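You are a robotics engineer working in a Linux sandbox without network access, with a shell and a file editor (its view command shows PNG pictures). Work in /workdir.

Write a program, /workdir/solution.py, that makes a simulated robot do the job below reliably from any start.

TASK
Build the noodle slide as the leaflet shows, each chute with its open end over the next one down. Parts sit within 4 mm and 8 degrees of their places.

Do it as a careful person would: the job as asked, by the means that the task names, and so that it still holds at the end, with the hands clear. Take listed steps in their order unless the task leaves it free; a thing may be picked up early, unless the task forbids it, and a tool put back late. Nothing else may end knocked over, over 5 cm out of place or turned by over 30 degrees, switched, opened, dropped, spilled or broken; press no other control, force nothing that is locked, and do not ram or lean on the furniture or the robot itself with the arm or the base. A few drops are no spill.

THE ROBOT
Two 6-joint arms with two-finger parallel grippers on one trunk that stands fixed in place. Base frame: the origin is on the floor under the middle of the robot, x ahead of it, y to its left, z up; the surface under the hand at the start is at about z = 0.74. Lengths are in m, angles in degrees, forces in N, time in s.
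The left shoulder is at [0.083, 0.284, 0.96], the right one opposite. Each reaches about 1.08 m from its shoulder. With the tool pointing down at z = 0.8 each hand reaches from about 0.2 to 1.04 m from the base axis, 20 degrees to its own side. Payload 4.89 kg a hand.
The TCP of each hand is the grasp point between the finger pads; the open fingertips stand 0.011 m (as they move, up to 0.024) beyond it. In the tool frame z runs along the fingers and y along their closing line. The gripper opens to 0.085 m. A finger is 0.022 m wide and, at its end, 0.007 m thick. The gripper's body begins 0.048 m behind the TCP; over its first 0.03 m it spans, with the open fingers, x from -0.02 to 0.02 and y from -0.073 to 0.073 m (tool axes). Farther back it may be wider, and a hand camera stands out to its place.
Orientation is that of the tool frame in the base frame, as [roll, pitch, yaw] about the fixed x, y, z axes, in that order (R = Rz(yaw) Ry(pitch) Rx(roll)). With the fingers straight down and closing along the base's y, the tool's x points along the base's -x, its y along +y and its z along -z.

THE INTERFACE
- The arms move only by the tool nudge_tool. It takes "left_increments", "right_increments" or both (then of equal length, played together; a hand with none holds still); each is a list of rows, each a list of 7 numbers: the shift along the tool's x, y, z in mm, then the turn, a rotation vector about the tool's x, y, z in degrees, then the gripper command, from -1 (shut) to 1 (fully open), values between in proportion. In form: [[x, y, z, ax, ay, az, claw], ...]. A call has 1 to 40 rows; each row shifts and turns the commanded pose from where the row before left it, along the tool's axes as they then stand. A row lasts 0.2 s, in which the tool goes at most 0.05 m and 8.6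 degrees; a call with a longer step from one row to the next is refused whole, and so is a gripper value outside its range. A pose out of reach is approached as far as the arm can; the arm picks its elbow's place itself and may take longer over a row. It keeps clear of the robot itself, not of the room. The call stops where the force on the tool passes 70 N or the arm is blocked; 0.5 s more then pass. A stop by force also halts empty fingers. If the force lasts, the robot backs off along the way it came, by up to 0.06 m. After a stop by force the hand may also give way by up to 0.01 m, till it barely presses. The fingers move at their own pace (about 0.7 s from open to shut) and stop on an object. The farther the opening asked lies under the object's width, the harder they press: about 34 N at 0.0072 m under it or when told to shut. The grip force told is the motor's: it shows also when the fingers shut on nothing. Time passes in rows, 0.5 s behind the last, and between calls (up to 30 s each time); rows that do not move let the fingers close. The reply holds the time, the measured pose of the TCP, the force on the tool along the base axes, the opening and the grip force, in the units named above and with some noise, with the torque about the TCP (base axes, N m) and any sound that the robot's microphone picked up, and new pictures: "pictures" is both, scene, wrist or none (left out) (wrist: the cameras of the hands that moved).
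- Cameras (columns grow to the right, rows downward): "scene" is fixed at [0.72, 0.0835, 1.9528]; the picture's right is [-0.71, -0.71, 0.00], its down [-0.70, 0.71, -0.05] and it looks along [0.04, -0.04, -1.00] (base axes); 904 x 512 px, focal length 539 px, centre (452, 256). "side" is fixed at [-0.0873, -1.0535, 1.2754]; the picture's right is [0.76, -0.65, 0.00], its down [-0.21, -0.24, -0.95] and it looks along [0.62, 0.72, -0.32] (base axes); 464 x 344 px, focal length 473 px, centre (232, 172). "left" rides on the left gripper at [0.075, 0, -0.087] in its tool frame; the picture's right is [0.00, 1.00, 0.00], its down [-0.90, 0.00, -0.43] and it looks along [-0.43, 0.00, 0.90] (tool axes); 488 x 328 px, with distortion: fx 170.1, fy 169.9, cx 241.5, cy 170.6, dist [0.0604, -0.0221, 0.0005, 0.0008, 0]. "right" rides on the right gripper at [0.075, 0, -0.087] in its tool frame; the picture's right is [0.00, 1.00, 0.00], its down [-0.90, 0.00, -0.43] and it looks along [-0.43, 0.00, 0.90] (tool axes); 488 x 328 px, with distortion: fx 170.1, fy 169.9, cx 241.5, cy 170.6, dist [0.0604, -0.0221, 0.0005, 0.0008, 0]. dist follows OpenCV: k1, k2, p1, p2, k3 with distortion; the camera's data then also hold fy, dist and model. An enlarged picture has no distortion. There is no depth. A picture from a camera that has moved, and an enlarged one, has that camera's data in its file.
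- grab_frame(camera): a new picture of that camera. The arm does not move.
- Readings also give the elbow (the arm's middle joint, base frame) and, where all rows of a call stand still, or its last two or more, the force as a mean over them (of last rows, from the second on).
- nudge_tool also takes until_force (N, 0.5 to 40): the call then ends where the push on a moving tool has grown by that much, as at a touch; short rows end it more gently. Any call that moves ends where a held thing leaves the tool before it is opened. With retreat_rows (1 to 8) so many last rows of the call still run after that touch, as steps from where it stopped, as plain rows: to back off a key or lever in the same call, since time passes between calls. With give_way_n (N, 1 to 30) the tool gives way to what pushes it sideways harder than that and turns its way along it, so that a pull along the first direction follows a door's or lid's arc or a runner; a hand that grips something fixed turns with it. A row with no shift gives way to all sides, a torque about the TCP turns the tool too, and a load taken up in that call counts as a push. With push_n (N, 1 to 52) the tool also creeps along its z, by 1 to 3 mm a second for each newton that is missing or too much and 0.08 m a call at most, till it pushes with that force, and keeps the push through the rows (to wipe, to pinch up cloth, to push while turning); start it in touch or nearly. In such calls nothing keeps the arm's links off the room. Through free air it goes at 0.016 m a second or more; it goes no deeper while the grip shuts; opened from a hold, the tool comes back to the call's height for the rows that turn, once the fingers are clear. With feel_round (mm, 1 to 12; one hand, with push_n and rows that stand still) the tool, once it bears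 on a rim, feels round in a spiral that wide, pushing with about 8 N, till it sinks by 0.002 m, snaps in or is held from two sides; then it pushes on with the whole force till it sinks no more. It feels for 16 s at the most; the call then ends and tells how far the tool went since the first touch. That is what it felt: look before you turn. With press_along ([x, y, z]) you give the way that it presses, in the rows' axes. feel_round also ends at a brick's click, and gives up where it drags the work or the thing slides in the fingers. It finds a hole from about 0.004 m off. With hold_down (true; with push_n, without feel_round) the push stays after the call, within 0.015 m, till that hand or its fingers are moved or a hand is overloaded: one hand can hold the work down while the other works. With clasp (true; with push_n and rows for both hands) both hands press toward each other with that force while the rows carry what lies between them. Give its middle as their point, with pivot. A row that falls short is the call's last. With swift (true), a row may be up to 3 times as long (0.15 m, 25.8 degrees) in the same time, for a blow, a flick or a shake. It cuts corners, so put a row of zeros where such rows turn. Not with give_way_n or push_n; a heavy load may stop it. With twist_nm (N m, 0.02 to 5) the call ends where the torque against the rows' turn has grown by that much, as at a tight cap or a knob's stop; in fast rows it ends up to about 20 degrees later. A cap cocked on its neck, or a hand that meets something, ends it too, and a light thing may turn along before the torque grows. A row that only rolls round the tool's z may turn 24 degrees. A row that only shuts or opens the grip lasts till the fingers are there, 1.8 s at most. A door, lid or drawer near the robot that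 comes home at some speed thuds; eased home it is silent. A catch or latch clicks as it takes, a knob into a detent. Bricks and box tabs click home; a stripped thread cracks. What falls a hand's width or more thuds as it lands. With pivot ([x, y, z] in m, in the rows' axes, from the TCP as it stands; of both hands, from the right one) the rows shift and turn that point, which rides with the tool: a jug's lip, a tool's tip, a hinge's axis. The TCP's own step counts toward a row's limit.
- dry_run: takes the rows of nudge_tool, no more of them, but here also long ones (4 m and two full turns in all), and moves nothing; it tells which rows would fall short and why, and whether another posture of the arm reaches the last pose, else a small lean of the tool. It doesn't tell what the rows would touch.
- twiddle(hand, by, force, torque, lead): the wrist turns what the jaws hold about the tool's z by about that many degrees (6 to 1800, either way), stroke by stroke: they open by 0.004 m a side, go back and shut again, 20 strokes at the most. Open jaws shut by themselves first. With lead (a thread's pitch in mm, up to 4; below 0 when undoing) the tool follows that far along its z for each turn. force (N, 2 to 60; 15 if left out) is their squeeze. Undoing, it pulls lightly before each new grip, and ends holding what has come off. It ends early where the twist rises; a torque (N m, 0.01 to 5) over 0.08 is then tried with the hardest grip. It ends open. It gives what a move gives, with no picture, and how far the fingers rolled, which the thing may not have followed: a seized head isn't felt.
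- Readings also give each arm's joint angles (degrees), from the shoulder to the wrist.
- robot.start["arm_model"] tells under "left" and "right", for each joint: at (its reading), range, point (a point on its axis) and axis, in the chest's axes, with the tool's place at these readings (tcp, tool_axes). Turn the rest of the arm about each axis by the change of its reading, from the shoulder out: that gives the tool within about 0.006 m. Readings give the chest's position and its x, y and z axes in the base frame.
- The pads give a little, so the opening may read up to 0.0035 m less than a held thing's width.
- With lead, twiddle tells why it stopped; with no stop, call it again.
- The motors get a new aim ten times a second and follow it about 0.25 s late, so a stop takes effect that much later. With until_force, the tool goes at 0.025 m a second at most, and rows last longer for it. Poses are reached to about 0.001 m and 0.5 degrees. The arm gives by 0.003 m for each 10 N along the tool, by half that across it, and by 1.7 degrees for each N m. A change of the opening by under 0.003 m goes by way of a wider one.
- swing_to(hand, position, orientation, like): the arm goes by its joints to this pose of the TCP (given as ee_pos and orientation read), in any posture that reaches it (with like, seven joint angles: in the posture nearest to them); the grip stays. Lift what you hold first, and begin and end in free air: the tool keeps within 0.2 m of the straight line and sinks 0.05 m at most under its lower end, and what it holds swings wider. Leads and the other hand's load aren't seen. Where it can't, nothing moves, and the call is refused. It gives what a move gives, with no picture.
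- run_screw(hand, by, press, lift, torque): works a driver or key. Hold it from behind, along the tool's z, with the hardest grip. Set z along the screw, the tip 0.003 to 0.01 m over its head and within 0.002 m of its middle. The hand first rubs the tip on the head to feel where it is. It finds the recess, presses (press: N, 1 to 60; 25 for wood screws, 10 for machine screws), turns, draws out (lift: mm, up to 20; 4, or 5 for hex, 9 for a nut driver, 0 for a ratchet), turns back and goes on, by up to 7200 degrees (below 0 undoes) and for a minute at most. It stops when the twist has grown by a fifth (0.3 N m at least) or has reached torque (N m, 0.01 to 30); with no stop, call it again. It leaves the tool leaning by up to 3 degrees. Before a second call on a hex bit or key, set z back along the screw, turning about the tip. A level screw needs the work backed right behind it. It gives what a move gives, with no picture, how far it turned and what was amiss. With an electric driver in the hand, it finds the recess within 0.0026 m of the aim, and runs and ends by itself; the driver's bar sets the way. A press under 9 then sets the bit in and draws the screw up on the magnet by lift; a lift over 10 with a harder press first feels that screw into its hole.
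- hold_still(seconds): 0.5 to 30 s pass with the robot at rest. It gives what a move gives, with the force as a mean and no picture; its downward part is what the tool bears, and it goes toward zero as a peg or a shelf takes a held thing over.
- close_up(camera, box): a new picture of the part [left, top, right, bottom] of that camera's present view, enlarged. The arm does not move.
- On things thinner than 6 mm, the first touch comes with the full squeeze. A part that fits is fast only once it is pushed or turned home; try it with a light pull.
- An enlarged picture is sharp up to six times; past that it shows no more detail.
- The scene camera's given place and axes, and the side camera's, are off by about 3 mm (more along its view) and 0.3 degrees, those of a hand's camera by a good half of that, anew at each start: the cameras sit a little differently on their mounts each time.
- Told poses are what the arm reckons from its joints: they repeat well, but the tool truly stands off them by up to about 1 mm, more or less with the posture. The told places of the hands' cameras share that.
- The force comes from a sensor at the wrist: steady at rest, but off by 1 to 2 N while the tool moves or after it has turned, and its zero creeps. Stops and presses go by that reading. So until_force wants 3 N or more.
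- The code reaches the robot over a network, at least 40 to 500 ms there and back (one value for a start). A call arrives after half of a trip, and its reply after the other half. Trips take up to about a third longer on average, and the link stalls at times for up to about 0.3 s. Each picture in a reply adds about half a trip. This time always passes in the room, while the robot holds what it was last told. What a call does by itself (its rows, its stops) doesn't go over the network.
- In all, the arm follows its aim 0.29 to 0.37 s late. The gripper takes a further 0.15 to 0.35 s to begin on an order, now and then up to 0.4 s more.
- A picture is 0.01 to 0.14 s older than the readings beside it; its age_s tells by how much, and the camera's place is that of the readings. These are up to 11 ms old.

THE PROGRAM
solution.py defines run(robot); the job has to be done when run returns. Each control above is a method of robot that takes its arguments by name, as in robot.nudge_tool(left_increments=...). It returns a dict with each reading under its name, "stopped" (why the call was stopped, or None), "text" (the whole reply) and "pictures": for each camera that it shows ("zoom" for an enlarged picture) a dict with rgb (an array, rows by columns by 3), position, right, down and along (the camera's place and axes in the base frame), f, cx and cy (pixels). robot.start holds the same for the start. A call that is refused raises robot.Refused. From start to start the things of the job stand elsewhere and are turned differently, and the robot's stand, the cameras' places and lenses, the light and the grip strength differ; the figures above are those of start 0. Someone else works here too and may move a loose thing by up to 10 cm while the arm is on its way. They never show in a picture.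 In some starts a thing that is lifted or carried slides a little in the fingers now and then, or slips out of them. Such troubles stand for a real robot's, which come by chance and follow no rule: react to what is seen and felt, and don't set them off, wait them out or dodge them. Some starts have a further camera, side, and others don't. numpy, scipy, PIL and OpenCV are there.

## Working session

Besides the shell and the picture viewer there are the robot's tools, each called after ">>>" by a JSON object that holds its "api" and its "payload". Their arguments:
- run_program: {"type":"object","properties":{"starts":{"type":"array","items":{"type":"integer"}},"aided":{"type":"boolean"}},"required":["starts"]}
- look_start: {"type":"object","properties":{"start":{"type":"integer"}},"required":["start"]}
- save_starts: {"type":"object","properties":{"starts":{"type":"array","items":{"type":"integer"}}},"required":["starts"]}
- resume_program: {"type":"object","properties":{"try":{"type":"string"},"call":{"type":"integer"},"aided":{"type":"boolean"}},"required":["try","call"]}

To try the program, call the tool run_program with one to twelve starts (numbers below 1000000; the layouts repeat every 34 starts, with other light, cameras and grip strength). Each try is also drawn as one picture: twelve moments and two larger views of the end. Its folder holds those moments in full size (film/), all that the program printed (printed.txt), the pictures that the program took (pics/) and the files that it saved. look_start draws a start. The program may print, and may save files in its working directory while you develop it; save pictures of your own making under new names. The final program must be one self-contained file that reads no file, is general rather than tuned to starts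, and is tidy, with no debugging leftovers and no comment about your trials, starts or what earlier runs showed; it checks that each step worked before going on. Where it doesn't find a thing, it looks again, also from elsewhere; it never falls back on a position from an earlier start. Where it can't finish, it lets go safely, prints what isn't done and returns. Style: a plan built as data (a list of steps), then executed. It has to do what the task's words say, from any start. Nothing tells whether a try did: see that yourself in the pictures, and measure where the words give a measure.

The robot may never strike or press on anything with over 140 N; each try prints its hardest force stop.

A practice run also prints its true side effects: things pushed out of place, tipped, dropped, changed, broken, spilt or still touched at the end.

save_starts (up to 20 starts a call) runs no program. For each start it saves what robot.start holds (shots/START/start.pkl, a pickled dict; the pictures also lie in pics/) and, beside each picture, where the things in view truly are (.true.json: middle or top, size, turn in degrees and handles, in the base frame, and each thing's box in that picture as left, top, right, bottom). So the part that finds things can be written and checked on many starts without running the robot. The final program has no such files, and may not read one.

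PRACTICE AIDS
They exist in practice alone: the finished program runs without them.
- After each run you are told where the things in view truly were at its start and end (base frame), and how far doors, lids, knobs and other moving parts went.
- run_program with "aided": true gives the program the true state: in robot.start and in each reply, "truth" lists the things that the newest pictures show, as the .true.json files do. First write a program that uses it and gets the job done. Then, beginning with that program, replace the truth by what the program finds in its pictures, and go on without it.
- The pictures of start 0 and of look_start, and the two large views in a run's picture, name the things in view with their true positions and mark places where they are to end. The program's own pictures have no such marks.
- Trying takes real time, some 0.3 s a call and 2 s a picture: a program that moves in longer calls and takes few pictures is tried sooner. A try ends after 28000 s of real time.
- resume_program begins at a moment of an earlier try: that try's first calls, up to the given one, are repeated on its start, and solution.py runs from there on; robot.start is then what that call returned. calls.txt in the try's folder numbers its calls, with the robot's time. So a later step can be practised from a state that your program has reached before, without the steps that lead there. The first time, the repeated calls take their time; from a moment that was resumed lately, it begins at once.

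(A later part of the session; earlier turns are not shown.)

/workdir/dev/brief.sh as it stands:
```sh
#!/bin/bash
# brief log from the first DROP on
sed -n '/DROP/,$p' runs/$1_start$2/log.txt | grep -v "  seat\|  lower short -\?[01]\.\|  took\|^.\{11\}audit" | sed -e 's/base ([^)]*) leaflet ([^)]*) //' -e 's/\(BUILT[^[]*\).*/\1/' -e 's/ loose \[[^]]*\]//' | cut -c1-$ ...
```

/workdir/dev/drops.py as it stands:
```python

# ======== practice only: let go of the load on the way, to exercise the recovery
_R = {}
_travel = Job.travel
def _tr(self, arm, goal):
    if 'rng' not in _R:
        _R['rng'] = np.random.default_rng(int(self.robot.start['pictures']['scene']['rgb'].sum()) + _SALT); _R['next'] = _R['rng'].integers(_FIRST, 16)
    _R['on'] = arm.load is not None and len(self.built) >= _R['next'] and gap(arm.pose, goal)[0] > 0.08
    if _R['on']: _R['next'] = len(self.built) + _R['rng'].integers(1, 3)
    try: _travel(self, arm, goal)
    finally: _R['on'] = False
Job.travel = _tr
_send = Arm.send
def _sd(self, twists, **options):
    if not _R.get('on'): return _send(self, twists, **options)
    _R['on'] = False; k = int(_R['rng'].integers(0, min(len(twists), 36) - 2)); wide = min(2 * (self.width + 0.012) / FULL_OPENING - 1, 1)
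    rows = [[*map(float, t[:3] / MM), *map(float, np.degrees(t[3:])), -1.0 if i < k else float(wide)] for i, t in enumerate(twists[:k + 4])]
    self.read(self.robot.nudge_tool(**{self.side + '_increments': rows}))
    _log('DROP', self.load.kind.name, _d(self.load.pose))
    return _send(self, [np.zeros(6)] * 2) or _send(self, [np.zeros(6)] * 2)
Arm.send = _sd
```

View /workdir/dev/o.png

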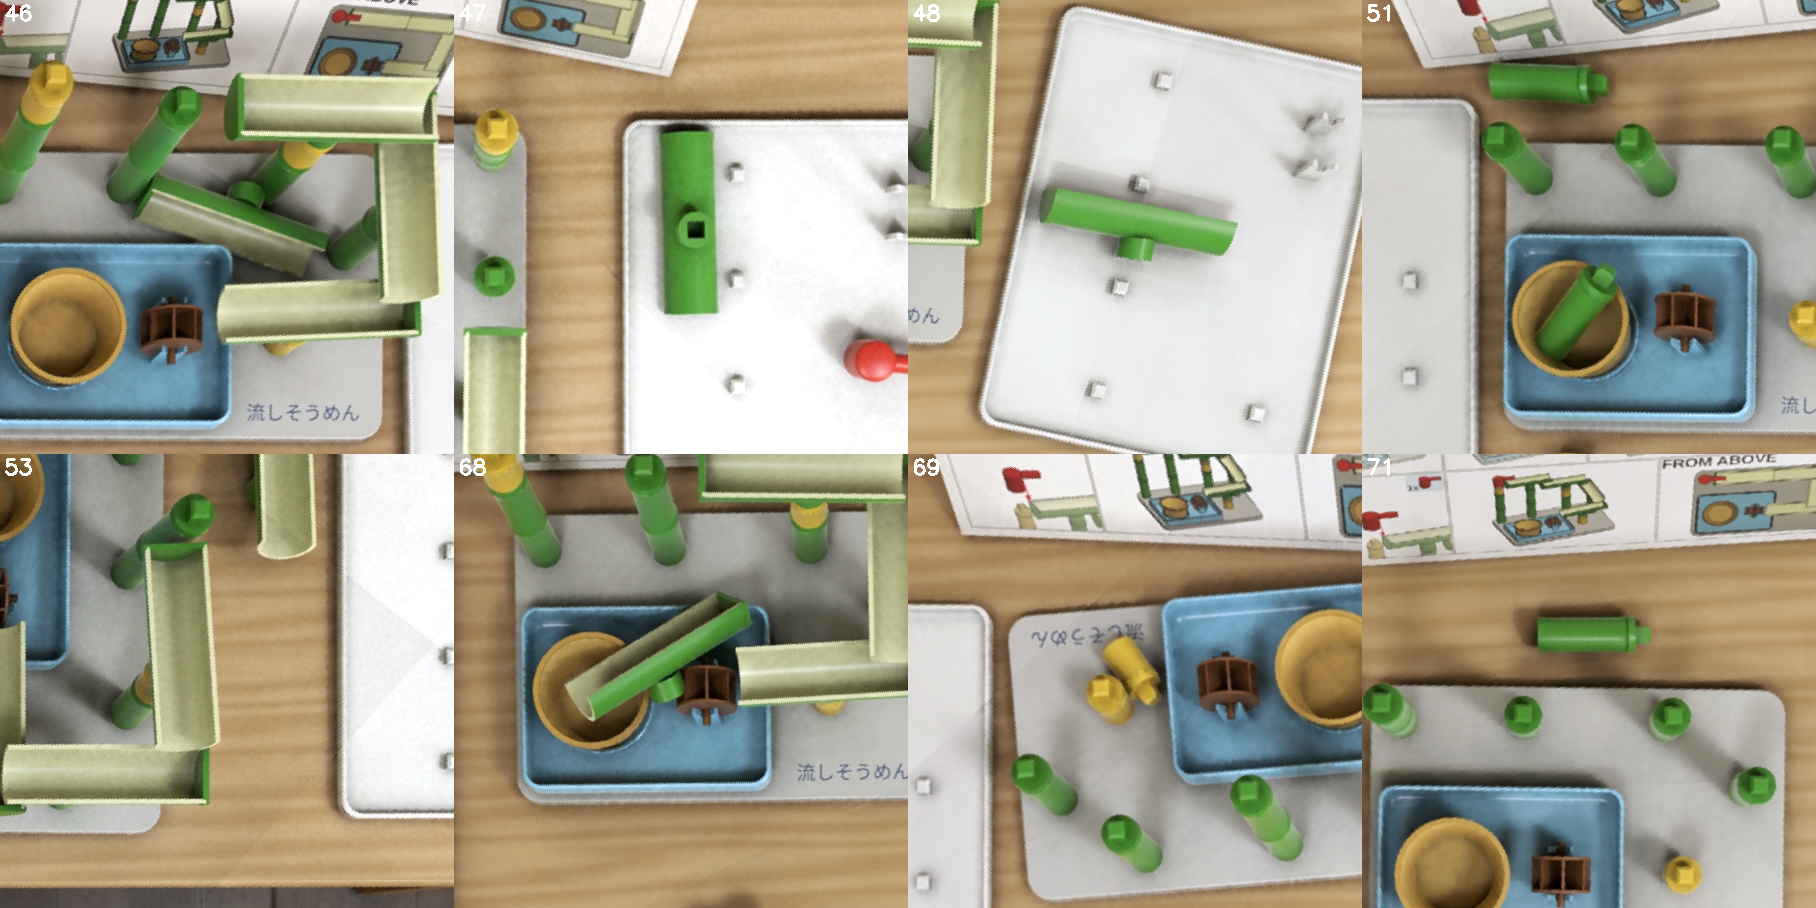

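```bash
cd /workdir && dev/brief.sh 017 53 210 | head -70
```

```text
 394   662 DROP chute (836.5 71.7 950.4 y179.0 t0.5)
 395   664 SETBACK the chute is not in the fingers [] (954.3 -180.6 744.4 y105.0 t0.1)
 423   735 survey 7s missing [] built 11 odd [('chute', '(855.2 55.6 758.6 y132.2 t15.5)', 'ERR [-1.   0.8  1. ] y0.2 t15.5/16'), ('short post', '(774.9 -73.3 758.4 y135.4 t95.8)', 'ERR [ 47.6 -81.3 -96.1] y-44
 423   735   choose 1.9s ('left', 'chute', '(855.2 55.6 758.6 y132.2 t15.5)', 'w4 c9.7 slant 16', '(903.9 555.8 740.0 y-105.0 t0.0)')
 429   750   inspect 3 [0.72, 0.72, 0.66, 0.66, 0.66] (855.4 56.1 758.2 y132.0 t15.9) ERR [-1.   1.   0.6] y-0.0 t15.9/16
 429   750   choose 0.8s ('left', 'chute', '(855.4 56.1 758.2 y132.0 t15.9)', 'w4 c9.7 slant 16', '(903.9 555.8 740.0 y-105.0 t0.0)')
 437   767 SETBACK there is no clear way for the left arm [] (855.4 56.1 758.2 y132.0 t15.9)
 438   770 SETBACK there is no clear way for the left arm [] (855.4 56.1 758.2 y132.0 t15.9)
 440   779    stopped: stopped in row 28 (left hand): the held thing left the tool; the commanded pose is now the measured one
 440   779 SETBACK the chute is not in the fingers [] (855.4 56.1 758.2 y132.0 t15.9)
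 457   815 survey 8s missing [] built 11 odd [('chute', '(898.6 -79.1 746.2 y176.5 t16.1)', 'ERR [-1.8  1.2  2.5] y-0.5 t16.1/16'), ('chute', '(763.9 -40.5 744.3 y-178.9 t17.5)', 'ERR [  16.  -48. -120.] y-1.9 
 457   815   choose 4.8s None
 464   836 SETBACK a long post is not where it was [0.11, 0.47, 0.08, 0.14] (762.5 26.4 759.1 y-20.3 t90.0)
 479   865 survey 5s missing [] built 11 odd [('chute', '(898.6 -79.1 746.2 y176.5 t16.1)', 'ERR [-1.8  1.2  2.5] y-0.5 t16.1/16'), ('chute', '(763.9 -40.5 744.3 y-178.9 t17.5)', 'ERR [  18.  -48. -120.] y-2.9 
 479   865   choose 5.0s None
 483   886   inspect None [0.01] (784.3 -28.4 755.4 y95.2 t89.6) ERR [-12.9 -50.6 -40.3] y6.2 t89.6/0
 483   886   choose 6.1s None
 491   917   inspect None [0.55, 0.23, 0.15, 0.15, 0.12] (732.8 12.8 774.3 y174.2 t98.3) ERR [ -0.   25.1 -28.8] y-5.8 t98.3/5
 491   917   choose 2.9s ('left', 'long post', '(944.3 11.2 768.4 y145.4 t89.6)', 'w12 c7.0 slant 21', '(705.6 -69.1 753.7 y-75.0 t90.0)')
 494   930 SETBACK a long post is not where it was [0.02] (944.4 7.7 770.2 y145.8 t91.1)
 509   960 survey 6s missing [] built 11 odd [('chute', '(898.6 -79.1 746.2 y176.5 t16.1)', 'ERR [-1.8  1.2  2.5] y-0.5 t16.1/16'), ('short post', '(778.2 -76.5 758.4 y64.4 t96.2)', 'ERR [ 52.8 -99.7 -96.2] y-2
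 509   960   choose 1.6s ('left', 'chute', '(770.2 -4.1 742.2 y2.3 t0.1)', 'w40 c0.4 slant 8', '(688.1 -96.9 740.0 y45.0 t0.0)')
 510   967    text: ['heard: thud']
 516   980   inspect None [0.02, 0.32, 0.22, 0.06, 0.22] (770.2 -4.1 742.2 y2.3 t0.1) ERR [  4.9 109.8  -3.5] y167.3 t0.1/72
 516   980   choose 0.1s ('left', 'long post', '(733.7 26.4 754.8 y-18.2 t0.0)', 'w26 c0.0 slant 0', False)
 522   999   inspect 3 [0.07, 0.6, 0.48, 0.07, 0.5] (739.4 -51.8 754.7 y-165.0 t79.5) ERR [-4.4 11.8  2.3] y-45.0 t79.5/105
 522   999   choose 2.6s ('left', 'long post', '(739.4 -51.8 754.7 y-165.0 t79.5)', 'w26 c6.0 slant 13', '(706.0 -43.6 753.7 y-30.0 t90.0)')
 532  1028   hold [0.45, 0.48] 0.54 w25.7 [-2.5 0.0 6.7 | 0.1 7.3 -0.8] ERR [ -6.4 -10.6  -1.4] y38.8 t82.3/96
 539  1041   set down (706.0 -43.6 753.7 y-30.0 t90.0)
 539  1041   choose 3.0s ('left', 'long post', '(706.0 -43.6 753.7 y-30.0 t90.0)', 'w26 c1.0 slant 0', '(706.0 -43.6 753.7 y-30.0 t90.0)')
 545  1062   inspect 3 [0.56, 0.78, 0.76, 0.56, 0.76] (670.5 -106.1 752.6 y148.8 t90.3) ERR [ 0.2 -0.2 -0.6] y-0.2 t90.3/90
 545  1062   choose 2.6s ('left', 'long post', '(670.5 -106.1 752.6 y148.8 t90.3)', 'w26 c6.0 slant 1', '(706.0 -43.6 753.7 y-30.0 t90.0)')
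 555  1092   hold [0.7, 0.69] False w25.7 [-0.2 -0.2 -0.2 | -0.0 -0.1 0.4] ERR [-0.8  0.1  0.2] y2.7 t89.9/89
 562  1104   set down (706.0 -43.6 753.7 y-30.0 t90.0)
 562  1104   choose 2.8s ('left', 'long post', '(706.0 -43.6 753.7 y-30.0 t90.0)', 'w26 c1.0 slant 0', '(706.0 -43.6 753.7 y-30.0 t90.0)')
 568  1124   inspect 3 [0.75, 0.75, 0.71, 0.71, 0.71] (703.8 -41.7 752.6 y-29.8 t89.7) ERR [-0.1 -0.2 -0.1] y-0.8 t89.7/90
 568  1124   choose 2.4s ('left', 'long post', '(703.8 -41.7 752.6 y-29.8 t89.7)', 'w26 c6.0 slant 3', '(706.0 -43.6 753.7 y-30.0 t90.0)')
 578  1144   hold [0.71, 0.72] False w25.7 [0.1 0.0 0.3 | -0.1 -0.1 0.8] ERR [-1.2  0.2 -0.3] y16.0 t90.0/90
 585  1155   set down (706.0 -43.6 753.7 y-30.0 t90.0)
 585  1155   choose 3.0s ('left', 'long post', '(706.0 -43.6 753.7 y-30.0 t90.0)', 'w26 c1.0 slant 0', '(706.0 -43.6 753.7 y-30.0 t90.0)')
 591  1177   inspect 3 [0.75, 0.74, 0.7, 0.71, 0.7] (704.6 -42.6 752.1 y-30.5 t89.7) ERR [-0.7  0.2 -0.7] y-0.5 t89.7/90
 591  1177   choose 2.6s ('left', 'long post', '(704.6 -42.6 752.1 y-30.5 t89.7)', 'w26 c6.0 slant 3', '(706.0 -43.6 753.7 y-30.0 t90.0)')
 601  1196   hold [0.69, 0.72] False w25.7 [-0.0 -0.1 0.1 | -0.3 -0.3 0.1] ERR [-0.9  0.2 -0.6] y-42.4 t90.2/90
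 608  1208   set down (706.0 -43.6 753.7 y-30.0 t90.0)
 608  1208   choose 2.9s ('left', 'long post', '(706.0 -43.6 753.7 y-30.0 t90.0)', 'w26 c1.0 slant 0', '(706.0 -43.6 753.7 y-30.0 t90.0)')
 614  1229   inspect 3 [0.75, 0.75, 0.72, 0.72, 0.72] (704.3 -42.3 752.5 y-30.6 t89.8) ERR [-0.1 -0.4 -0.3] y-0.6 t89.8/90
 614  1229   choose 2.6s ('left', 'long post', '(704.3 -42.3 752.5 y-30.6 t89.8)', 'w26 c6.0 slant 2', '(706.0 -43.6 753.7 y-30.0 t90.0)')
 624  1249   hold [0.69, 0.7] False w25.7 [-0.5 -0.1 0.1 | -0.3 -0.5 -0.3] ERR [-0.7  0.2 -0.5] y34.1 t90.9/91
 631  1261   set down (706.0 -43.6 753.7 y-30.0 t90.0)
 631  1261   choose 2.9s ('left', 'long post', '(706.0 -43.6 753.7 y-30.0 t90.0)', 'w26 c1.0 slant 0', '(706.0 -43.6 753.7 y-30.0 t90.0)')
 637  1282   inspect 3 [0.75, 0.75, 0.7, 0.71, 0.7] (704.1 -42.6 751.9 y-30.0 t89.4) ERR [ 0.   0.  -0.7] y0.0 t89.4/90
 637  1282   choose 2.3s ('left', 'long post', '(704.1 -42.6 751.9 y-30.0 t89.4)', 'w26 c6.0 slant 1', '(706.0 -43.6 753.7 y-30.0 t90.0)')
 647  1300   hold [0.71, 0.71] False w25.7 [0.3 0.0 -0.3 | 0.1 -0.1 1.1] ERR [-0.6  0.4 -0. ] y9.0 t90.1/90
 654  1312   set down (706.0 -43.6 753.7 y-30.0 t90.0)
 654  1312   choose 2.8s ('left', 'long post', '(706.0 -43.6 753.7 y-30.0 t90.0)', 'w26 c1.0 slant 0', '(706.0 -43.6 753.7 y-30.0 t90.0)')
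 660  1333   inspect 3 [0.23, 0.72, 0.74, 0.74, 0.74] (698.9 -40.4 752.4 y-29.6 t90.0) ERR [ 0.1  0.1 -0.6] y-0.6 t90.0/90
 660  1333   choose 2.6s ('left', 'long post', '(698.9 -40.4 752.4 y-29.6 t90.0)', 'w12 c7.0 slant 10', '(725.0 498.0 753.7 y180.0 t90.0)')
 671  1367   hold [0.81, 0.81] False w11.9 [-0.2 -0.0 1.1 | 0.2 0.2 0.7] ERR [-0.7 -0.1 -1.5] y3.8 t90.0/92
 678  1379   set down (725.0 498.0 753.7 y180.0 t90.0)
 678  1379   choose 2.7s ('left', 'long post', '(725.0 498.0 753.7 y180.0 t90.0)', 'w26 c1.0 slant 0', '(706.0 -43.6 753.7 y-30.0 t90.0)')
 684  1398   inspect 3 [0.71, 0.71, 0.76, 0.76, 0.76] (727.3 498.3 752.5 y179.8 t90.0) ERR [-0.6  0.3 -0.4] y-0.2 t90.0/90
 684  1398   choose 2.9s ('left', 'long post', '(727.3 498.3 752.5 y179.8 t90.0)', 'w26 c6.0 slant 13', '(706.0 -43.6 753.7 y-30.0 t90.0)')
 694  1429   hold [0.73, 0.76] False w25.9 [0.7 0.0 -0.2 | 0.0 -0.8 -0.4] ERR [-0.7  0.9 -1. ] y-18.8 t90.0/89
 701  1440   set down (706.0 -43.6 753.7 y-30.0 t90.0)
 701  1440 SETBACK no long post could be brought to the third peg [] (706.1 -43.6 784.7 y-29.7 t92.2)
 702  1448 END cpu 169 built 11
```

```bash
cd /workdir && dev/brief.sh 017 68 200 | grep -v "hold\|BUILT\|inspect 1" | awk 'NR<=8 || /DROP chute/ {p=1} {print}' | sed -n '1,8p;/DROP chute/,+24p' | head -50; echo; dev/brief.sh 017 51 200 | grep "DROP\|survey\|inspect 3\|SETB\|set down" | head -14
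```

```text
 338   649 DROP short post (925.8 141.0 985.3 y-49.0 t4.8)
 339   650 SETBACK the short post is not in the fingers [] (747.5 361.8 743.6 y-13.4 t0.0)
 353   676 survey 3s missing [] built 10 odd [('short post', '(936.5 189.2 755.6 y19.3 t89.5)', 'ERR [ 0.4  0.6 -2.2] y19.3 t89.5/89')]
 353   676   choose 3.1s ('left', 'short post', '(936.5 189.2 755.6 y19.3 t89.5)', 'w26 c0.4 slant 15', '(745.8 -128.0 753.7 y-60.0 t90.0)')
 360   706   inspect 3 [0.8, 0.79, 0.8, 0.8, 0.8] (935.4 188.7 758.1 y18.7 t89.3) ERR [-0.9 -0.1  0.4] y18.7 t89.3/89
 360   706   choose 3.0s ('left', 'short post', '(935.4 188.7 758.1 y18.7 t89.3)', 'w26 c0.4 slant 14', '(745.8 -128.0 753.7 y-60.0 t90.0)')
 366   726 SETBACK the fingers met something near the short post [] (935.4 188.7 758.1 y18.7 t89.3)
 378   738 survey 2s missing [] built 10 odd [('short post', '(935.4 188.6 758.1 y18.9 t89.4)', 'ERR [-0.9 -0.1  0.3] y18.9 t89.4/89')]
 931  2148 DROP chute (964.8 -236.4 823.3 y-149.3 t4.9)
 932  2150 SETBACK the chute is not in the fingers [] (934.3 -320.1 744.5 y-89.9 t0.1)
 946  2176 survey 4s missing [] built 12 odd []
 946  2176   choose 0.1s ('right', 'chute', '(856.1 -319.9 742.4 y-90.1 t0.1)', 'w40 c1.0 slant 15', False)
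 948  2180   choose 0.0s ('right', 'chute', '(855.5 -320.4 744.5 y-89.9 t0.1)', 'w40 c1.0 slant 15', False)
 969  2216   choose 0.1s ('right', 'chute', '(955.4 -269.1 743.9 y-128.3 t0.1)', 'w40 c1.3 slant 21', False)
 971  2220   choose 0.0s ('right', 'chute', '(955.1 -269.4 744.4 y-128.4 t0.1)', 'w40 c1.3 slant 21', False)
 992  2261   choose 0.0s ('right', 'chute', '(780.7 -319.9 742.1 y-90.0 t0.1)', 'w40 c2.3 slant 33', False)
 994  2265   choose 0.0s ('right', 'chute', '(776.8 -320.3 744.4 y-90.0 t0.1)', 'w40 c2.3 slant 33', False)
1003  2284 DROP chute (888.5 -95.6 912.7 y-89.5 t0.8)
1004  2286 SETBACK the chute is not in the fingers [] (776.8 -320.3 744.4 y-90.0 t0.1)
1018  2312 survey 5s missing [] built 14 odd [('chute', '(845.9 -27.9 767.5 y108.1 t73.2)', 'ERR [  6.   -1.7 -31.2] y-2.9 t73.2/59')]
1018  2312   choose 1.1s None
1025  2332   inspect None [0.14, 0.67, 0.11, 0.32, 0.08] (845.9 -27.9 767.5 y108.1 t73.2) ERR [  6.   -1.7 -31.2] y-2.9 t73.2/59
1025  2332   choose 0.9s None
1032  2352   inspect None [0.12, 0.39, 0.25, 0.14, 0.22] (873.9 -36.7 791.2 y-70.6 t171.1) ERR [ 13.3  -4.6 -32.3] y178.4 t171.1/59
1032  2352   choose 0.9s None
1039  2371   inspect None [0.11, 0.4, 0.24, 0.33, 0.22] (848.5 -30.5 767.5 y105.5 t74.2) ERR [  8.5  -4.5 -31.1] y-5.5 t74.2/59
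1039  2371   choose 0.9s None
1046  2391   inspect None [0.21, 0.42, 0.25, 0.29, 0.26] (854.6 -23.0 768.2 y96.1 t75.0) ERR [ 14.6  -0.5 -30.8] y-14.9 t75.0/59
1046  2391   choose 0.9s None
1053  2411   inspect None [0.18, 0.44, 0.22, 0.16, 0.23] (867.9 -27.3 792.2 y118.3 t173.5) ERR [  8.3  -4.5 -32.4] y7.3 t173.5/59
1053  2411   choose 1.0s None
1060  2430   inspect None [0.1, 0.3, 0.2, 0.3, 0.21] (848.8 -29.8 767.8 y105.0 t74.5) ERR [  8.9  -4.  -30.9] y-6.0 t74.5/59
1060  2430   choose 0.9s None

 174   301 DROP long post (829.9 10.2 837.7 y22.0 t0.3)
 175   303 SETBACK the long post is not in the fingers [] (732.1 189.5 743.3 y47.9 t0.3)
 192   332 survey 3s missing [] built 5 odd [('long post', '(788.8 49.3 770.6 y99.3 t92.5)', 'ERR [ 20.2   9.  -26.3] y7.3 t92.5/51')]
 227   400 DROP short post (762.8 6.4 830.8 y-67.5 t0.2)
 228   402 SETBACK the short post is not in the fingers [] (623.7 192.3 742.4 y-25.6 t0.1)
 249   442 survey 4s missing [] built 6 odd [('short post', '(707.1 70.4 756.6 y-89.2 t91.7)', 'ERR [ 0.1 -0.8  2.9] y-0.2 t91.7/90'), ('long post', '(705.1 -289.0 755.1 y170.8 t89.1)', 'ERR [-152.1  
 285   515 DROP long post (930.0 99.3 857.1 y-0.6 t0.3)
 286   517 SETBACK the long post is not in the fingers [] (818.3 353.0 743.2 y10.5 t0.3)
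 308   568 survey 4s missing [] built 7 odd [('short post', '(707.1 70.4 756.6 y-89.2 t91.7)', 'ERR [ 0.1 -0.8  2.9] y-0.2 t91.7/90'), ('long post', '(987.0 127.8 756.3 y-2.5 t90.8)', 'ERR [-0.8 -1.1 
 315   588 SETBACK a long post is not where it was [0.03, 0.35, 0.26, 0.03] (776.0 -255.2 758.5 y-4.7 t93.7)
 336   636 survey 3s missing [] built 7 odd [('short post', '(707.1 70.4 756.6 y-89.2 t91.7)', 'ERR [ 0.1 -0.8  2.9] y-0.2 t91.7/90'), ('long post', '(987.0 127.8 756.3 y-2.5 t90.8)', 'ERR [-0.8 -1.1 
 339   647 SETBACK a long post is not where it was [0.03] (702.6 -292.1 760.5 y167.5 t96.7)
 360   695 survey 4s missing [] built 7 odd [('short post', '(707.1 70.4 756.6 y-89.2 t91.7)', 'ERR [ 0.1 -0.8  2.9] y-0.2 t91.7/90'), ('long post', '(987.0 127.8 756.3 y-2.5 t90.8)', 'ERR [-0.8 -1.1 
 363   706 SETBACK a long post is not where it was [0.05] (781.0 -298.7 759.8 y170.6 t94.9)
```

```bash
cd /workdir && ls && wc -l src/* && cat dev/build.sh && ls dev
```

```text
dev
pics
runs
shots
solution.py
src
start0
   77 src/10_geom.py
  153 src/20_shapes.py
  102 src/22_robot.py
  116 src/25_kinds.py
  119 src/30_fit.py
  134 src/32_fit.py
  155 src/34_search.py
  109 src/40_arm.py
  210 src/50_plan.py
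  656 src/60_job.py
 1831 total
#!/bin/bash
cd /workdir
cat src/*.py > solution.py
[ "$1" = final ] || cat dev/debug.py >> solution.py
if [ "$1" = drops ]; then echo "_SALT, _FIRST = ${2:-0}, ${3:-0}" >> solution.py; cat dev/drops.py >> solution.py; fi
python3 -c "
import time; t=time.time(); import solution; print('ok %.1f'%(time.time()-t))"
M11.pkl
brief.sh
build.sh
d11.py
d12.py
data.py
debug.py
drops.py
e.py
kin0.py
m.png
meas.py
mont.py
mounts.pkl
o.png
plan_test.py
rect.py
shapefit.py
show.py
sol.py
stats1.py
sub.py
t.py
truth.py
util.py
w0.pkl
w1.pkl
w10.pkl
w11.pkl
w12.pkl
w13.pkl
w14.pkl
w15.pkl
w16.pkl
w17.pkl
w18.pkl
w19.pkl
w2.pkl
w3.pkl
w4.pkl
w5.pkl
w6.pkl
w7.pkl
w8.pkl
w9.pkl
```

```bash
cd /workdir && cat src/10_geom.py src/20_shapes.py src/22_robot.py src/25_kinds.py
```

```text
import collections
import functools
import itertools
import math

import cv2
import numpy as np
from scipy.spatial import cKDTree
from scipy.spatial.transform import Rotation

MM = 0.001
X_AXIS, Y_AXIS, Z_AXIS = np.eye(3)


# ---------------------------------------------------------------- poses

def shift(x=0.0, y=0.0, z=0.0):
    pose = np.eye(4)
    pose[:3, 3] = x, y, z
    return pose


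def turn(axis, degrees):
    pose = np.eye(4)
    pose[:3, :3] = cv2.Rodrigues(np.asarray(axis, float) * math.radians(degrees))[0]
    return pose


def inverse(pose):
    out = np.eye(4)
    out[:3, :3] = pose[:3, :3].T
    out[:3, 3] = -pose[:3, :3].T @ pose[:3, 3]
    return out


def carry(pose, points):
    return points @ pose[:3, :3].T + pose[:3, 3]


def from_twist(twist):
    pose = shift(*twist[:3])
    pose[:3, :3] = cv2.Rodrigues(np.array(twist[3:], float))[0]
    return pose


def to_twist(pose):
    return np.r_[pose[:3, 3], Rotation.from_matrix(pose[:3, :3]).as_rotvec()]


def gap(a, b):
    """Distance and angle (degrees) between two poses."""
    twist = to_twist(inverse(a) @ b)
    return np.linalg.norm(twist[:3]), math.degrees(np.linalg.norm(twist[3:]))


def between(a, b, share):
    """The pose that share of the straight way from a to b."""
    return a @ from_twist(to_twist(inverse(a) @ b) * share)


def unit(vectors):
    return vectors / (np.linalg.norm(vectors, axis=-1, keepdims=True) + 1e-12)


def tilt_of(pose):
    return math.degrees(math.acos(np.clip(pose[2, 2], -1, 1)))


def pointing(heading, lean=0.0):
    """Tool pointing down, then leaned toward the heading; the camera trails behind it."""
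    return turn(Z_AXIS, heading) @ turn(Y_AXIS, 180 - lean)


def spread(mm, degrees):
    """Standard deviations of a twist; each argument is one value or three."""
    return np.r_[np.broadcast_to(mm, 3) * MM, np.radians(np.broadcast_to(degrees, 3))]


# ---------------------------------------------------------------- shapes (drawn in mm)

OTHER, GREEN, PALE, YELLOW, RED, BROWN, BLUE, DARK, WHITE, WOOD = range(10)


def circle(radius, z, x=0.0, y=0.0, count=36):
    a = np.arange(count) * 2 * math.pi / count
    return np.c_[x + radius * np.cos(a), y + radius * np.sin(a), np.full(count, z)]


def oblong(x0, x1, y0, y1, z, corner=0.0):
    centres = [(x1 - corner, y1 - corner), (x0 + corner, y1 - corner),
               (x0 + corner, y0 + corner), (x1 - corner, y0 + corner)]
    steps = np.linspace(0, 1, 5) if corner else [0]
    return np.array([(x + corner * math.cos((k + s) * math.pi / 2),
                      y + corner * math.sin((k + s) * math.pi / 2), z)
                     for k, (x, y) in enumerate(centres) for s in steps])


def solid(rings, colour, pose=np.eye(4)):
    """Triangles of the closed body through the rings, and their colour."""
    rings = carry(pose, np.array(rings, float)) * MM
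    ends = [np.broadcast_to(ring.mean(0), (1,) + ring.shape) for ring in (rings[0], rings[-1])]
    rings = np.concatenate([ends[0], rings, ends[1]])
    onward = np.roll(rings, -1, 1)
    faces = np.concatenate([np.stack(corners, 2).reshape(-1, 3, 3) for corners in (
        (rings[:-1], onward[:-1], onward[1:]), (rings[:-1], onward[1:], rings[1:]))])
    areas = np.linalg.norm(np.cross(faces[:, 1] - faces[:, 0], faces[:, 2] - faces[:, 0]), axis=1)
    faces = faces[areas > 1e-12]
    return (faces if np.linalg.det(faces).sum() > 0 else faces[:, ::-1]), colour


def turned(profile, colour, pose=np.eye(4), count=36):
    return solid([circle(r, z, count=count) for r, z in profile], colour, pose)


def block(x0, x1, y0, y1, z0, z1, colour=OTHER, pose=np.eye(4)):
    return solid([oblong(x0, x1, y0, y1, z) for z in (z0, z1)], colour, pose)


class Shape:
    """Closed bodies with their faces, outward edges and a cloud of surface points."""

    def __init__(self, *bodies, spacing=4 * MM):
        self.faces = np.concatenate([faces for faces, _ in bodies])
        self.colours = np.concatenate([np.broadcast_to(c, len(f)) for f, c in bodies])
        cross = np.cross(self.faces[:, 1] - self.faces[:, 0], self.faces[:, 2] - self.faces[:, 0])
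        self.normals = unit(cross)
        self.hulls = [np.unique(faces.reshape(-1, 3).round(6), axis=0) for faces, _ in bodies]
        self.corners = np.concatenate(self.hulls)
        self.middle = (self.corners.min(0) + self.corners.max(0)) / 2
        self.radius = np.linalg.norm(self.corners - self.middle, axis=1).max()
        self.body = np.concatenate([np.full(len(f), k) for k, (f, _) in enumerate(bodies)])
        self._find_edges()
        self._scatter(np.linalg.norm(cross, axis=1) / 2, spacing)

    def _find_edges(self):
        keys = np.round(self.faces * 1e6).astype(int).tolist()
        seen, ends, sides = {}, [], []
        for face, k in itertools.product(range(len(keys)), range(3)):
            a, b = tuple(keys[face][k]), tuple(keys[face][(k + 1) % 3])
            other = seen.pop((self.body[face], b, a), None)
            if other is None:
                seen[self.body[face], a, b] = face
            elif self.normals[face] @ self.normals[other] < 0.9995 and (
                    self.normals[face] @ (self.faces[other] - self.faces[face]).sum(0) < 0):
                line = np.linspace(a, b, 2 + int(math.dist(a, b) / 12000)) * 1e-6
                ends += zip(line[:-1], line[1:])
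                sides += [(face, other)] * (len(line) - 1)
        self.edges, self.sides = np.array(ends), np.array(sides)
        self.creased = np.prod(self.normals[self.sides], 1).sum(1) < 0.9

    def _scatter(self, areas, spacing):
        random = np.random.default_rng(0)
        chosen = random.choice(len(areas), int(3 * areas.sum() / spacing ** 2), p=areas / areas.sum())
        inner = np.einsum('nk,nkj->nj', random.dirichlet([1, 1, 1], len(chosen)), self.faces[chosen])
        points = np.concatenate([self.edges[self.creased, 0], inner])
        self.cloud = points[np.unique(np.floor(points / spacing), axis=0, return_index=True)[1]]

    def patches(self, eye):
        """Colour and corners of each patch that faces the eye, in the order for painting them."""
        facing = (self.normals * (eye - self.faces[:, 0])).sum(1) > 0
        order = 10 * self.body - self.colours
        return [(-key % 10, self.faces[facing & (order == key)].reshape(-1, 3)) for key in np.unique(order[facing])]


class Assembly:
    """The edges and faces of several placed shapes, to be fitted as one."""

    def __init__(self, members):
        shapes = [shape for shape, _ in members]
        firsts = np.cumsum([0] + [len(shape.faces) for shape in shapes])
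        self.faces = np.concatenate([carry(pose, shape.faces) for shape, pose in members])
        self.edges = np.concatenate([carry(pose, shape.edges) for shape, pose in members])
        self.normals = np.concatenate([shape.normals @ pose[:3, :3].T for shape, pose in members])
        self.sides = np.concatenate([shape.sides + first for shape, first in zip(shapes, firsts)])
        self.colours = np.concatenate([shape.colours for shape in shapes])
        self.creased = np.concatenate([shape.creased for shape in shapes])
        self.middle = shapes[0].middle


def peg(x, y, z, colour):
    return solid([oblong(x - half, x + half, y - half, y + half, z + level)
                  for half, level in ((6, 0), (6, 10), (4, 12))], colour)


def post_shape(height, colour):
    profile = [(12.6, 0), (12.6, height - 8), (13.7, height - 7), (13, height - 6), (13, height)]
    return Shape(turned(profile, colour), peg(0, 0, height, colour))


def chute_shape():
    tipped = shift(0, 0, 34.3) @ turn(Y_AXIS, 3)
    arc = [(math.cos(a), -math.sin(a)) for a in np.radians(np.linspace(-7.3, 187.3, 15))]
    section = ((-66.6, 17), (-66.6, 20.4), (63.1, 20.4), (63.1, 17))
    faces, _ = solid([[(x, r * y, r * z) for x, r in section] for y, z in arc], GREEN, tipped)
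    outside = np.linalg.norm(carry(inverse(tipped), faces / MM)[..., 1:], axis=2).min(1) > 20
    end = solid([[(x, 20.7 * y, 20.7 * z) for y, z in arc] for x in (-70.8, -66.6)], GREEN, tipped)
    return Shape(turned([(13.2, 0), (13.2, 15)], GREEN), (faces, np.where(outside, GREEN, PALE)), end)


def spout_shape():
    return Shape(turned([(15, 0), (15, 35), (14, 36.3), (7.5, 37.6), (1, 38)], RED),
                 turned([(7, 13), (7, 47)], RED, shift(0, 0, 29.5) @ turn(Y_AXIS, 97), 24))


def cup_shape():
    return Shape(turned([(32, 0), (39, 37), (41.5, 37), (41.5, 41), (37.7, 41), (30, 3)], YELLOW, count=48))


def wheel_shape():
    profile = [(3, -24), (3, -13), (22, -13), (22, -11), (20.5, -11)]
    return Shape(turned(profile + [(r, -z) for r, z in profile[::-1]], BROWN, turn(X_AXIS, -90)))


def base_shape(sites):
    basin = [oblong(-146 + inset, 34 - inset, -101 + inset, 31 - inset, z, 12 - inset)
             for inset, z in ((0, 12), (0, 36.5), (2.7, 36.5), (2.7, 16))]
    bodies = [solid([oblong(-154.5, 154.5, -106.5, 106.5, z, 17.5) for z in (0, 13.3)], WHITE), solid(basin, BLUE),
              turned([(37.9, 15), (37.9, 20.7), (34.2, 20.7), (34.2, 15.5)], BLUE, shift(*sites['ring'][:2]), 48)]
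    bodies += [peg(*place, DARK) for site, place in sites.items() if site.endswith('peg')]
    forks = shift(*sites['forks'][:2])
    for ys in ((-19.5, -15.5), (15.5, 19.5)):
        bodies.append(block(-9, 9, *ys, 15, 39, BLUE, forks))
        bodies += [solid([oblong(*sorted((way * x, way * 9)), *ys, z) for x, z in ((3.4, 39), (3.4, 45), (6.9, 50))],
                         BLUE, forks) for way in (-1, 1)]
    return Shape(*bodies)


def leaflet_shape():
    card = solid([oblong(0, 297, -210, 210, z) for z in (-1, 0)], WHITE, shift(0, 0, 6) @ turn(Y_AXIS, -60))
    return Shape(card, spacing=9 * MM)

# ---------------------------------------------------------------- the robot's own geometry

def finger_tip(opening):
    """How far the fingertips stand beyond the TCP."""
    return (math.sqrt(57 ** 2 - (opening / MM / 2 - 5.7) ** 2) - 32.5) * MM


class Gripper:
    """Fingers, palm and camera in the tool frame, as six-sided bodies."""
    made = {}

    @classmethod
    def at(cls, opening):
        key = round(opening / MM)
        if key not in cls.made:
            cls.made[key] = cls(key)
        return cls.made[key]

    def __init__(self, opening):
        y, z = opening / 2, finger_tip(opening * MM) / MM
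        elbow = -68 - 0.3 * max(opening - 26, 0)
        finger = [(11, [(y, z), (y + 7, z), (y + 7, z - 37), (y, z - 37)]),
                  (8, [(y + 7, z - 6), (y + 13, z - 6), (y + 14, z - 37), (y + 7, z - 37)]),
                  (18, [(y + 1, z - 36), (y + 15, z - 36), (20, -80), (6, -74)]),
                  (14, [(y + 13, z - 32), (y + 33, z - 42), (73, elbow), (38, -88)])]
        bodies = [solid([[(x, side * b, c) for b, c in section] for x in (-half, half)], DARK)
                  for half, section in finger for side in (-1, 1)]
        bodies += [solid([oblong(-15, 15, -24, 24, -47), oblong(-28, 28, -43, 43, -82)], DARK),
                   block(-30, 30, -43, 43, -100, -82), block(-58, -30, -18, 18, -122, -81),
                   solid([oblong(66, 98, -15, 15, -83), oblong(30, 98, -15, 15, -122)], DARK)]
        self.faces = np.concatenate([faces for faces, _ in bodies[:-1]])
        self.hulls = [np.unique(faces.reshape(-1, 3), axis=0) for faces, _ in bodies]
        self.corners = np.concatenate(self.hulls)
        planes = []
        for (faces, _), hull in zip(bodies, self.hulls):
            normals = unit(np.cross(faces[:, 1] - faces[:, 0], faces[:, 2] - faces[:, 0]))
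            normals = np.resize(np.unique(normals.round(4), axis=0), (6, 3))
            planes.append(np.c_[normals, -(hull @ normals.T).max(0)])
        self.planes = np.array(planes).transpose(2, 1, 0).reshape(4, -1).astype(np.float32)

    def distances(self, points):
        """Least distance of any of the points from each body."""
        heights = points.astype(np.float32) @ self.planes[:3] + self.planes[3]
        return heights.reshape(-1, 6, len(self.hulls)).max(1).min(0, initial=1.0)


class Linkage:
    """Closed-form kinematics of one arm with its elbow up and its wrist outward."""

    def __init__(self, start, side):
        model = start['arm_model'][side]
        points, across = np.array(model['point']), np.array(model['axis'][1])
        flat = points - np.outer((points - points[0]) @ across, across)
        self.sign = 1 if side == 'left' else -1
        self.root = np.array(start['chest position']) + points[0]
        self.upper, self.fore = np.linalg.norm(flat[[3, 4]] - flat[[1, 3]], axis=1)
        self.link = abs((points[6] - points[4]) @ model['axis'][5])
        self.offset = (points[5] - points[0]) @ across
        self.length = (np.array(model['tcp']) - points[5]) @ model['tool_axes'][2]
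        self.limits = np.array(model['range'])[[0, 1, 3, 4, 5, 6]] + (4, -4)
        self.limits[2, 0], self.limits[4] = 12, (25, 155)

    def solve(self, poses):
        """Joint angles (degrees) for tool poses, and whether each is within reach."""
        x_tool, z_tool = poses[..., :3, 0], poses[..., :3, 2]
        wrist = poses[..., :3, 3] - self.length * z_tool - self.root
        radial = np.sqrt(np.maximum(wrist[..., 0] ** 2 + wrist[..., 1] ** 2 - self.offset ** 2, 1e-6))
        pan = np.arctan2(wrist[..., 1], wrist[..., 0]) - np.arctan2(self.offset, radial)
        out = np.stack([np.cos(pan), np.sin(pan), 0 * pan], -1)
        across = np.cross(Z_AXIS, out)
        link = unit(np.cross(z_tool, across))
        rise = np.arctan2(link[..., 2], (link * out).sum(-1))
        x, z = radial - self.link * np.cos(rise), wrist[..., 2] - self.link * np.sin(rise)
        elbow = np.arccos(np.clip((x * x + z * z - self.upper ** 2 - self.fore ** 2)
                                  / (2 * self.upper * self.fore), -1, 1))
        lift = np.arctan2(x, z) - np.arctan2(self.fore * np.sin(elbow), self.upper + self.fore * np.cos(elbow))
        sway = np.arcsin(np.clip((z_tool * across).sum(-1), -1, 1))
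        roll = np.arctan2((np.cross(link, x_tool) * z_tool).sum(-1), -(link * x_tool).sum(-1))
        joints = np.degrees(np.stack([-self.sign * pan, lift, elbow, lift + elbow + rise,
                                      math.pi / 2 + self.sign * sway, self.sign * roll], -1))
        return joints, ((joints >= self.limits[:, 0]) & (joints <= self.limits[:, 1])).all(-1)

    def place(self, joints):
        """Tool pose and the chain of points from shoulder to gripper for joint angles."""
        pan, lift, elbow, pitch, sway, roll = np.radians(joints)
        out = np.array([math.cos(pan), -self.sign * math.sin(pan), 0])
        across = np.array([-out[1], out[0], 0])
        upper, fore, link = (out * math.sin(a) + Z_AXIS * math.cos(a)
                             for a in (lift, lift + elbow, lift + elbow - pitch + math.pi / 2))
        down = Z_AXIS * -(link @ out) + out * link[2]
        z_tool = down * math.sin(sway) - self.sign * across * math.cos(sway)
        side = across * math.sin(sway) + self.sign * down * math.cos(sway)
        x_tool = -link * math.cos(roll) - self.sign * side * math.sin(roll)
        y_tool = side * math.cos(roll) - self.sign * link * math.sin(roll)
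        chain = np.cumsum([self.root + self.offset * across, self.upper * upper, -self.offset * across,
                           self.fore * fore, self.offset * across, self.link * link,
                           (self.length - 0.11) * z_tool], axis=0)
        pose = np.eye(4)
        pose[:3] = np.array([x_tool, y_tool, z_tool, chain[5] + self.length * z_tool]).T
        return pose, chain



# ---------------------------------------------------------------- the kinds of parts

class Grip:
    """A way to hold a part: the pads meet it at centre, and their tips reach bite beyond that.
    The fingers open by spare more than its width."""

    def __init__(self, centre, frame, width, bite, cost, spare=13):
        self.width, self.cost, self.spare = width * MM, cost, spare * MM
        self.pose = shift(*np.multiply(centre, MM)) @ frame @ shift(0, 0, bite * MM - finger_tip(self.width))
        self.opening = self.width + self.spare
        self.fits = None


def post_grips(height):
    """Round the shaft; for a post that lies in a narrow place also tightly, by the peg or by the ends."""
    levels = ((height - 17, 15, 0), (height / 2, 8, 1)) if height > 50 else ((24, 9, 0), (26, 5, 0.4), (18, 8, 1))
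    grips = [Grip((0, 0, level), pointing(heading, lean), 26, bite, cost + (lean < 0))
             for heading in range(0, 360, 15) for lean in range(-135, 136, 15) for level, bite, cost in levels]
    for heading, lean in itertools.product(range(0, 360, 10), (-90, 90)):
        frame = pointing(heading, lean)
        grips += [Grip((0, 0, level), frame, 26, 3, 6, 6) for level in range(0, height, 8)]
        grips.append(Grip((0, 0, height + 14), frame, 12, 5, 7, 11))
        grips += [Grip((0, 0, 24), frame @ turn(Z_AXIS, 90), 48, 3, 7, 6)] * (height < 50)
    return grips


def trough_grips(x, frame, cost):
    """Across a chute's trough, or on one of its walls, at a place along it."""
    axis = np.array([x, 0, 34.3 - x * 0.052])
    for roll in (0, -8, 8, -15, 15, -22, 22, -29, 29):
        yield Grip(axis - 0.8 * Z_AXIS, turn(X_AXIS, roll) @ frame, 40, 10 + abs(roll) / 12, cost + (roll / 13) ** 2)
    for side, roll in itertools.product((-1, 1), (8, 18, 27, 36)):
        rolled, half = turn(X_AXIS, -side * roll), math.radians(roll + 7.3)
        inner = 17 * math.cos(half)  # the inner pad spans a chord from the rim to its tip
        yield Grip(axis + carry(rolled, side * (inner + 20.4) / 2 * Y_AXIS), rolled @ frame, 20.4 - inner,
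                   17 * math.sin(half) + 1, cost + 5 + roll / 12, 13 - roll / 8)


def chute_grips():
    """On the trough, or on the plate at its closed end, past the nearer rim."""
    grips = []
    for heading, lean in itertools.product((0, 180), range(-135, 136, 15)):
        for x in (0, -25, 25, -50, 50) if abs(lean) <= 45 else (0, -25, 25):
            grips += trough_grips(x, pointing(heading, lean), (lean < 0) + (x / 25) ** 2)
        if abs(lean) <= 60:
            frame = turn(Y_AXIS, 3) @ pointing(heading + 90, lean)
            way = math.copysign(1, frame[1, 2])
            centre = np.array([-68.5, -17 * way, 40.8]) + 14 * way * np.cross(X_AXIS, frame[:3, 2])
            grips.append(Grip(centre, frame, 4, 11 + lean ** 2 / 240, 6 + (lean < 0)))
    return grips


def spout_grips():
    """Round the body, or round the nozzle."""
    grips = [Grip((0, 0, level), pointing(heading, lean), 30, bite, cost + (lean < 0))
             for heading in (0, 15, 30, 150, 165, 180, 195, 210, 330, 345) for lean in range(-135, 136, 15)
             for level, bite, cost in ((24, 9, 0), (26, 5, 0.4), (18, 8, 1))]
    return grips + [Grip((35, 0, 25.2), turn(Y_AXIS, 7) @ turn(X_AXIS, roll) @ pointing(heading, lean), 14, 6, 6)
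                    for roll in range(0, 360, 15) for heading in (0, 180) for lean in (-15, 0, 15)]


def cup_grips():
    return [Grip((38 * math.cos(math.radians(a)), 38 * math.sin(math.radians(a)), 35),
                 turn(Z_AXIS, a) @ turn(Y_AXIS, 8) @ pointing(heading, lean), 6, 6, lean < 0)
            for a in range(0, 360, 15) for heading in (-90, 90) for lean in range(-60, 61, 15)]


def wheel_grips():
    grips = []
    for spin, heading in itertools.product(range(0, 360, 15), (0, 180)):
        spun = turn(Y_AXIS, spin)
        grips += [Grip((0, 0, 0), spun @ pointing(heading + 90, lean), 44, 7 - abs(lean) / 15, 0.5 + (lean < 0))
                  for lean in range(-45, 46, 15)]
        grips.append(Grip((0, 0, 0), spun @ pointing(heading), 48, 8, 0))
    return grips


class Kind:
    """A sort of thing. rests are the ways it can lie, the proper one first; twins are the turns
    that leave it the same; depth is how far it goes down into its seat."""

    def __init__(self, name, shape, colours, rests=(), twins=(np.eye(4),), grips=(), depth=12, height=0):
        self.name, self.shape, self.colours, self.grips = name, shape, colours, grips
        self.grip_poses, self.grip_costs = np.array([g.pose for g in grips]), np.array([g.cost for g in grips])
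        self.twins, self.depth, self.height = np.array(twins), depth * MM, height * MM
        self.rests = [shift(0, 0, -carry(r, shape.corners)[:, 2].min()) @ r for r in (np.eye(4), *rests)]


def turns(axis, step):
    return [turn(axis, angle) for angle in range(0, 360, step)]


SITES = {'first peg': (-132.1, 80.4, 14), 'second peg': (-40.1, 80.4, 14), 'third peg': (64.9, 80.4, 14),
         'fourth peg': (124.9, 32.4, 14), 'fifth peg': (76.9, -31.6, 14),
         'ring': (-89.9, -34.8, 15.7), 'forks': (-12.1, -31.6, 42)}
PEGS = [site for site in SITES if site.endswith('peg')]

BASE = Kind('base', base_shape(SITES), (BLUE, WHITE, DARK))
LEAFLET = Kind('leaflet', leaflet_shape(), (WHITE,))
LEAFLET.rests = [np.eye(4)]
LONG_POST = Kind('long post', post_shape(72, GREEN), (GREEN, PALE), [turn(X_AXIS, 90)], turns(Z_AXIS, 90),
                 post_grips(72), height=72)
SHORT_POST = Kind('short post', post_shape(36, YELLOW), (YELLOW,), [turn(X_AXIS, 90)], turns(Z_AXIS, 90),
                  post_grips(36), height=36)
CHUTE = Kind('chute', chute_shape(), (GREEN, PALE),
             [turn(Y_AXIS, -16), turn(X_AXIS, 78), turn(X_AXIS, -78), turn(Y_AXIS, -93), turn(Y_AXIS, 177)],
             grips=chute_grips())
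SPOUT = Kind('spout', spout_shape(), (RED,),
             [turn(Y_AXIS, 10) @ turn(X_AXIS, 90), turn(Y_AXIS, 10) @ turn(X_AXIS, -90), turn(Y_AXIS, 175)],
             grips=spout_grips())
CUP = Kind('cup', cup_shape(), (YELLOW,), [turn(X_AXIS, 76), turn(X_AXIS, 180)], turns(Z_AXIS, 15), cup_grips(),
           depth=6)
WHEEL = Kind('water wheel', wheel_shape(), (BROWN,), [turn(X_AXIS, 60)],
             [flip @ spin for flip in turns(Z_AXIS, 180) for spin in turns(Y_AXIS, 15)], wheel_grips(), depth=32)
```

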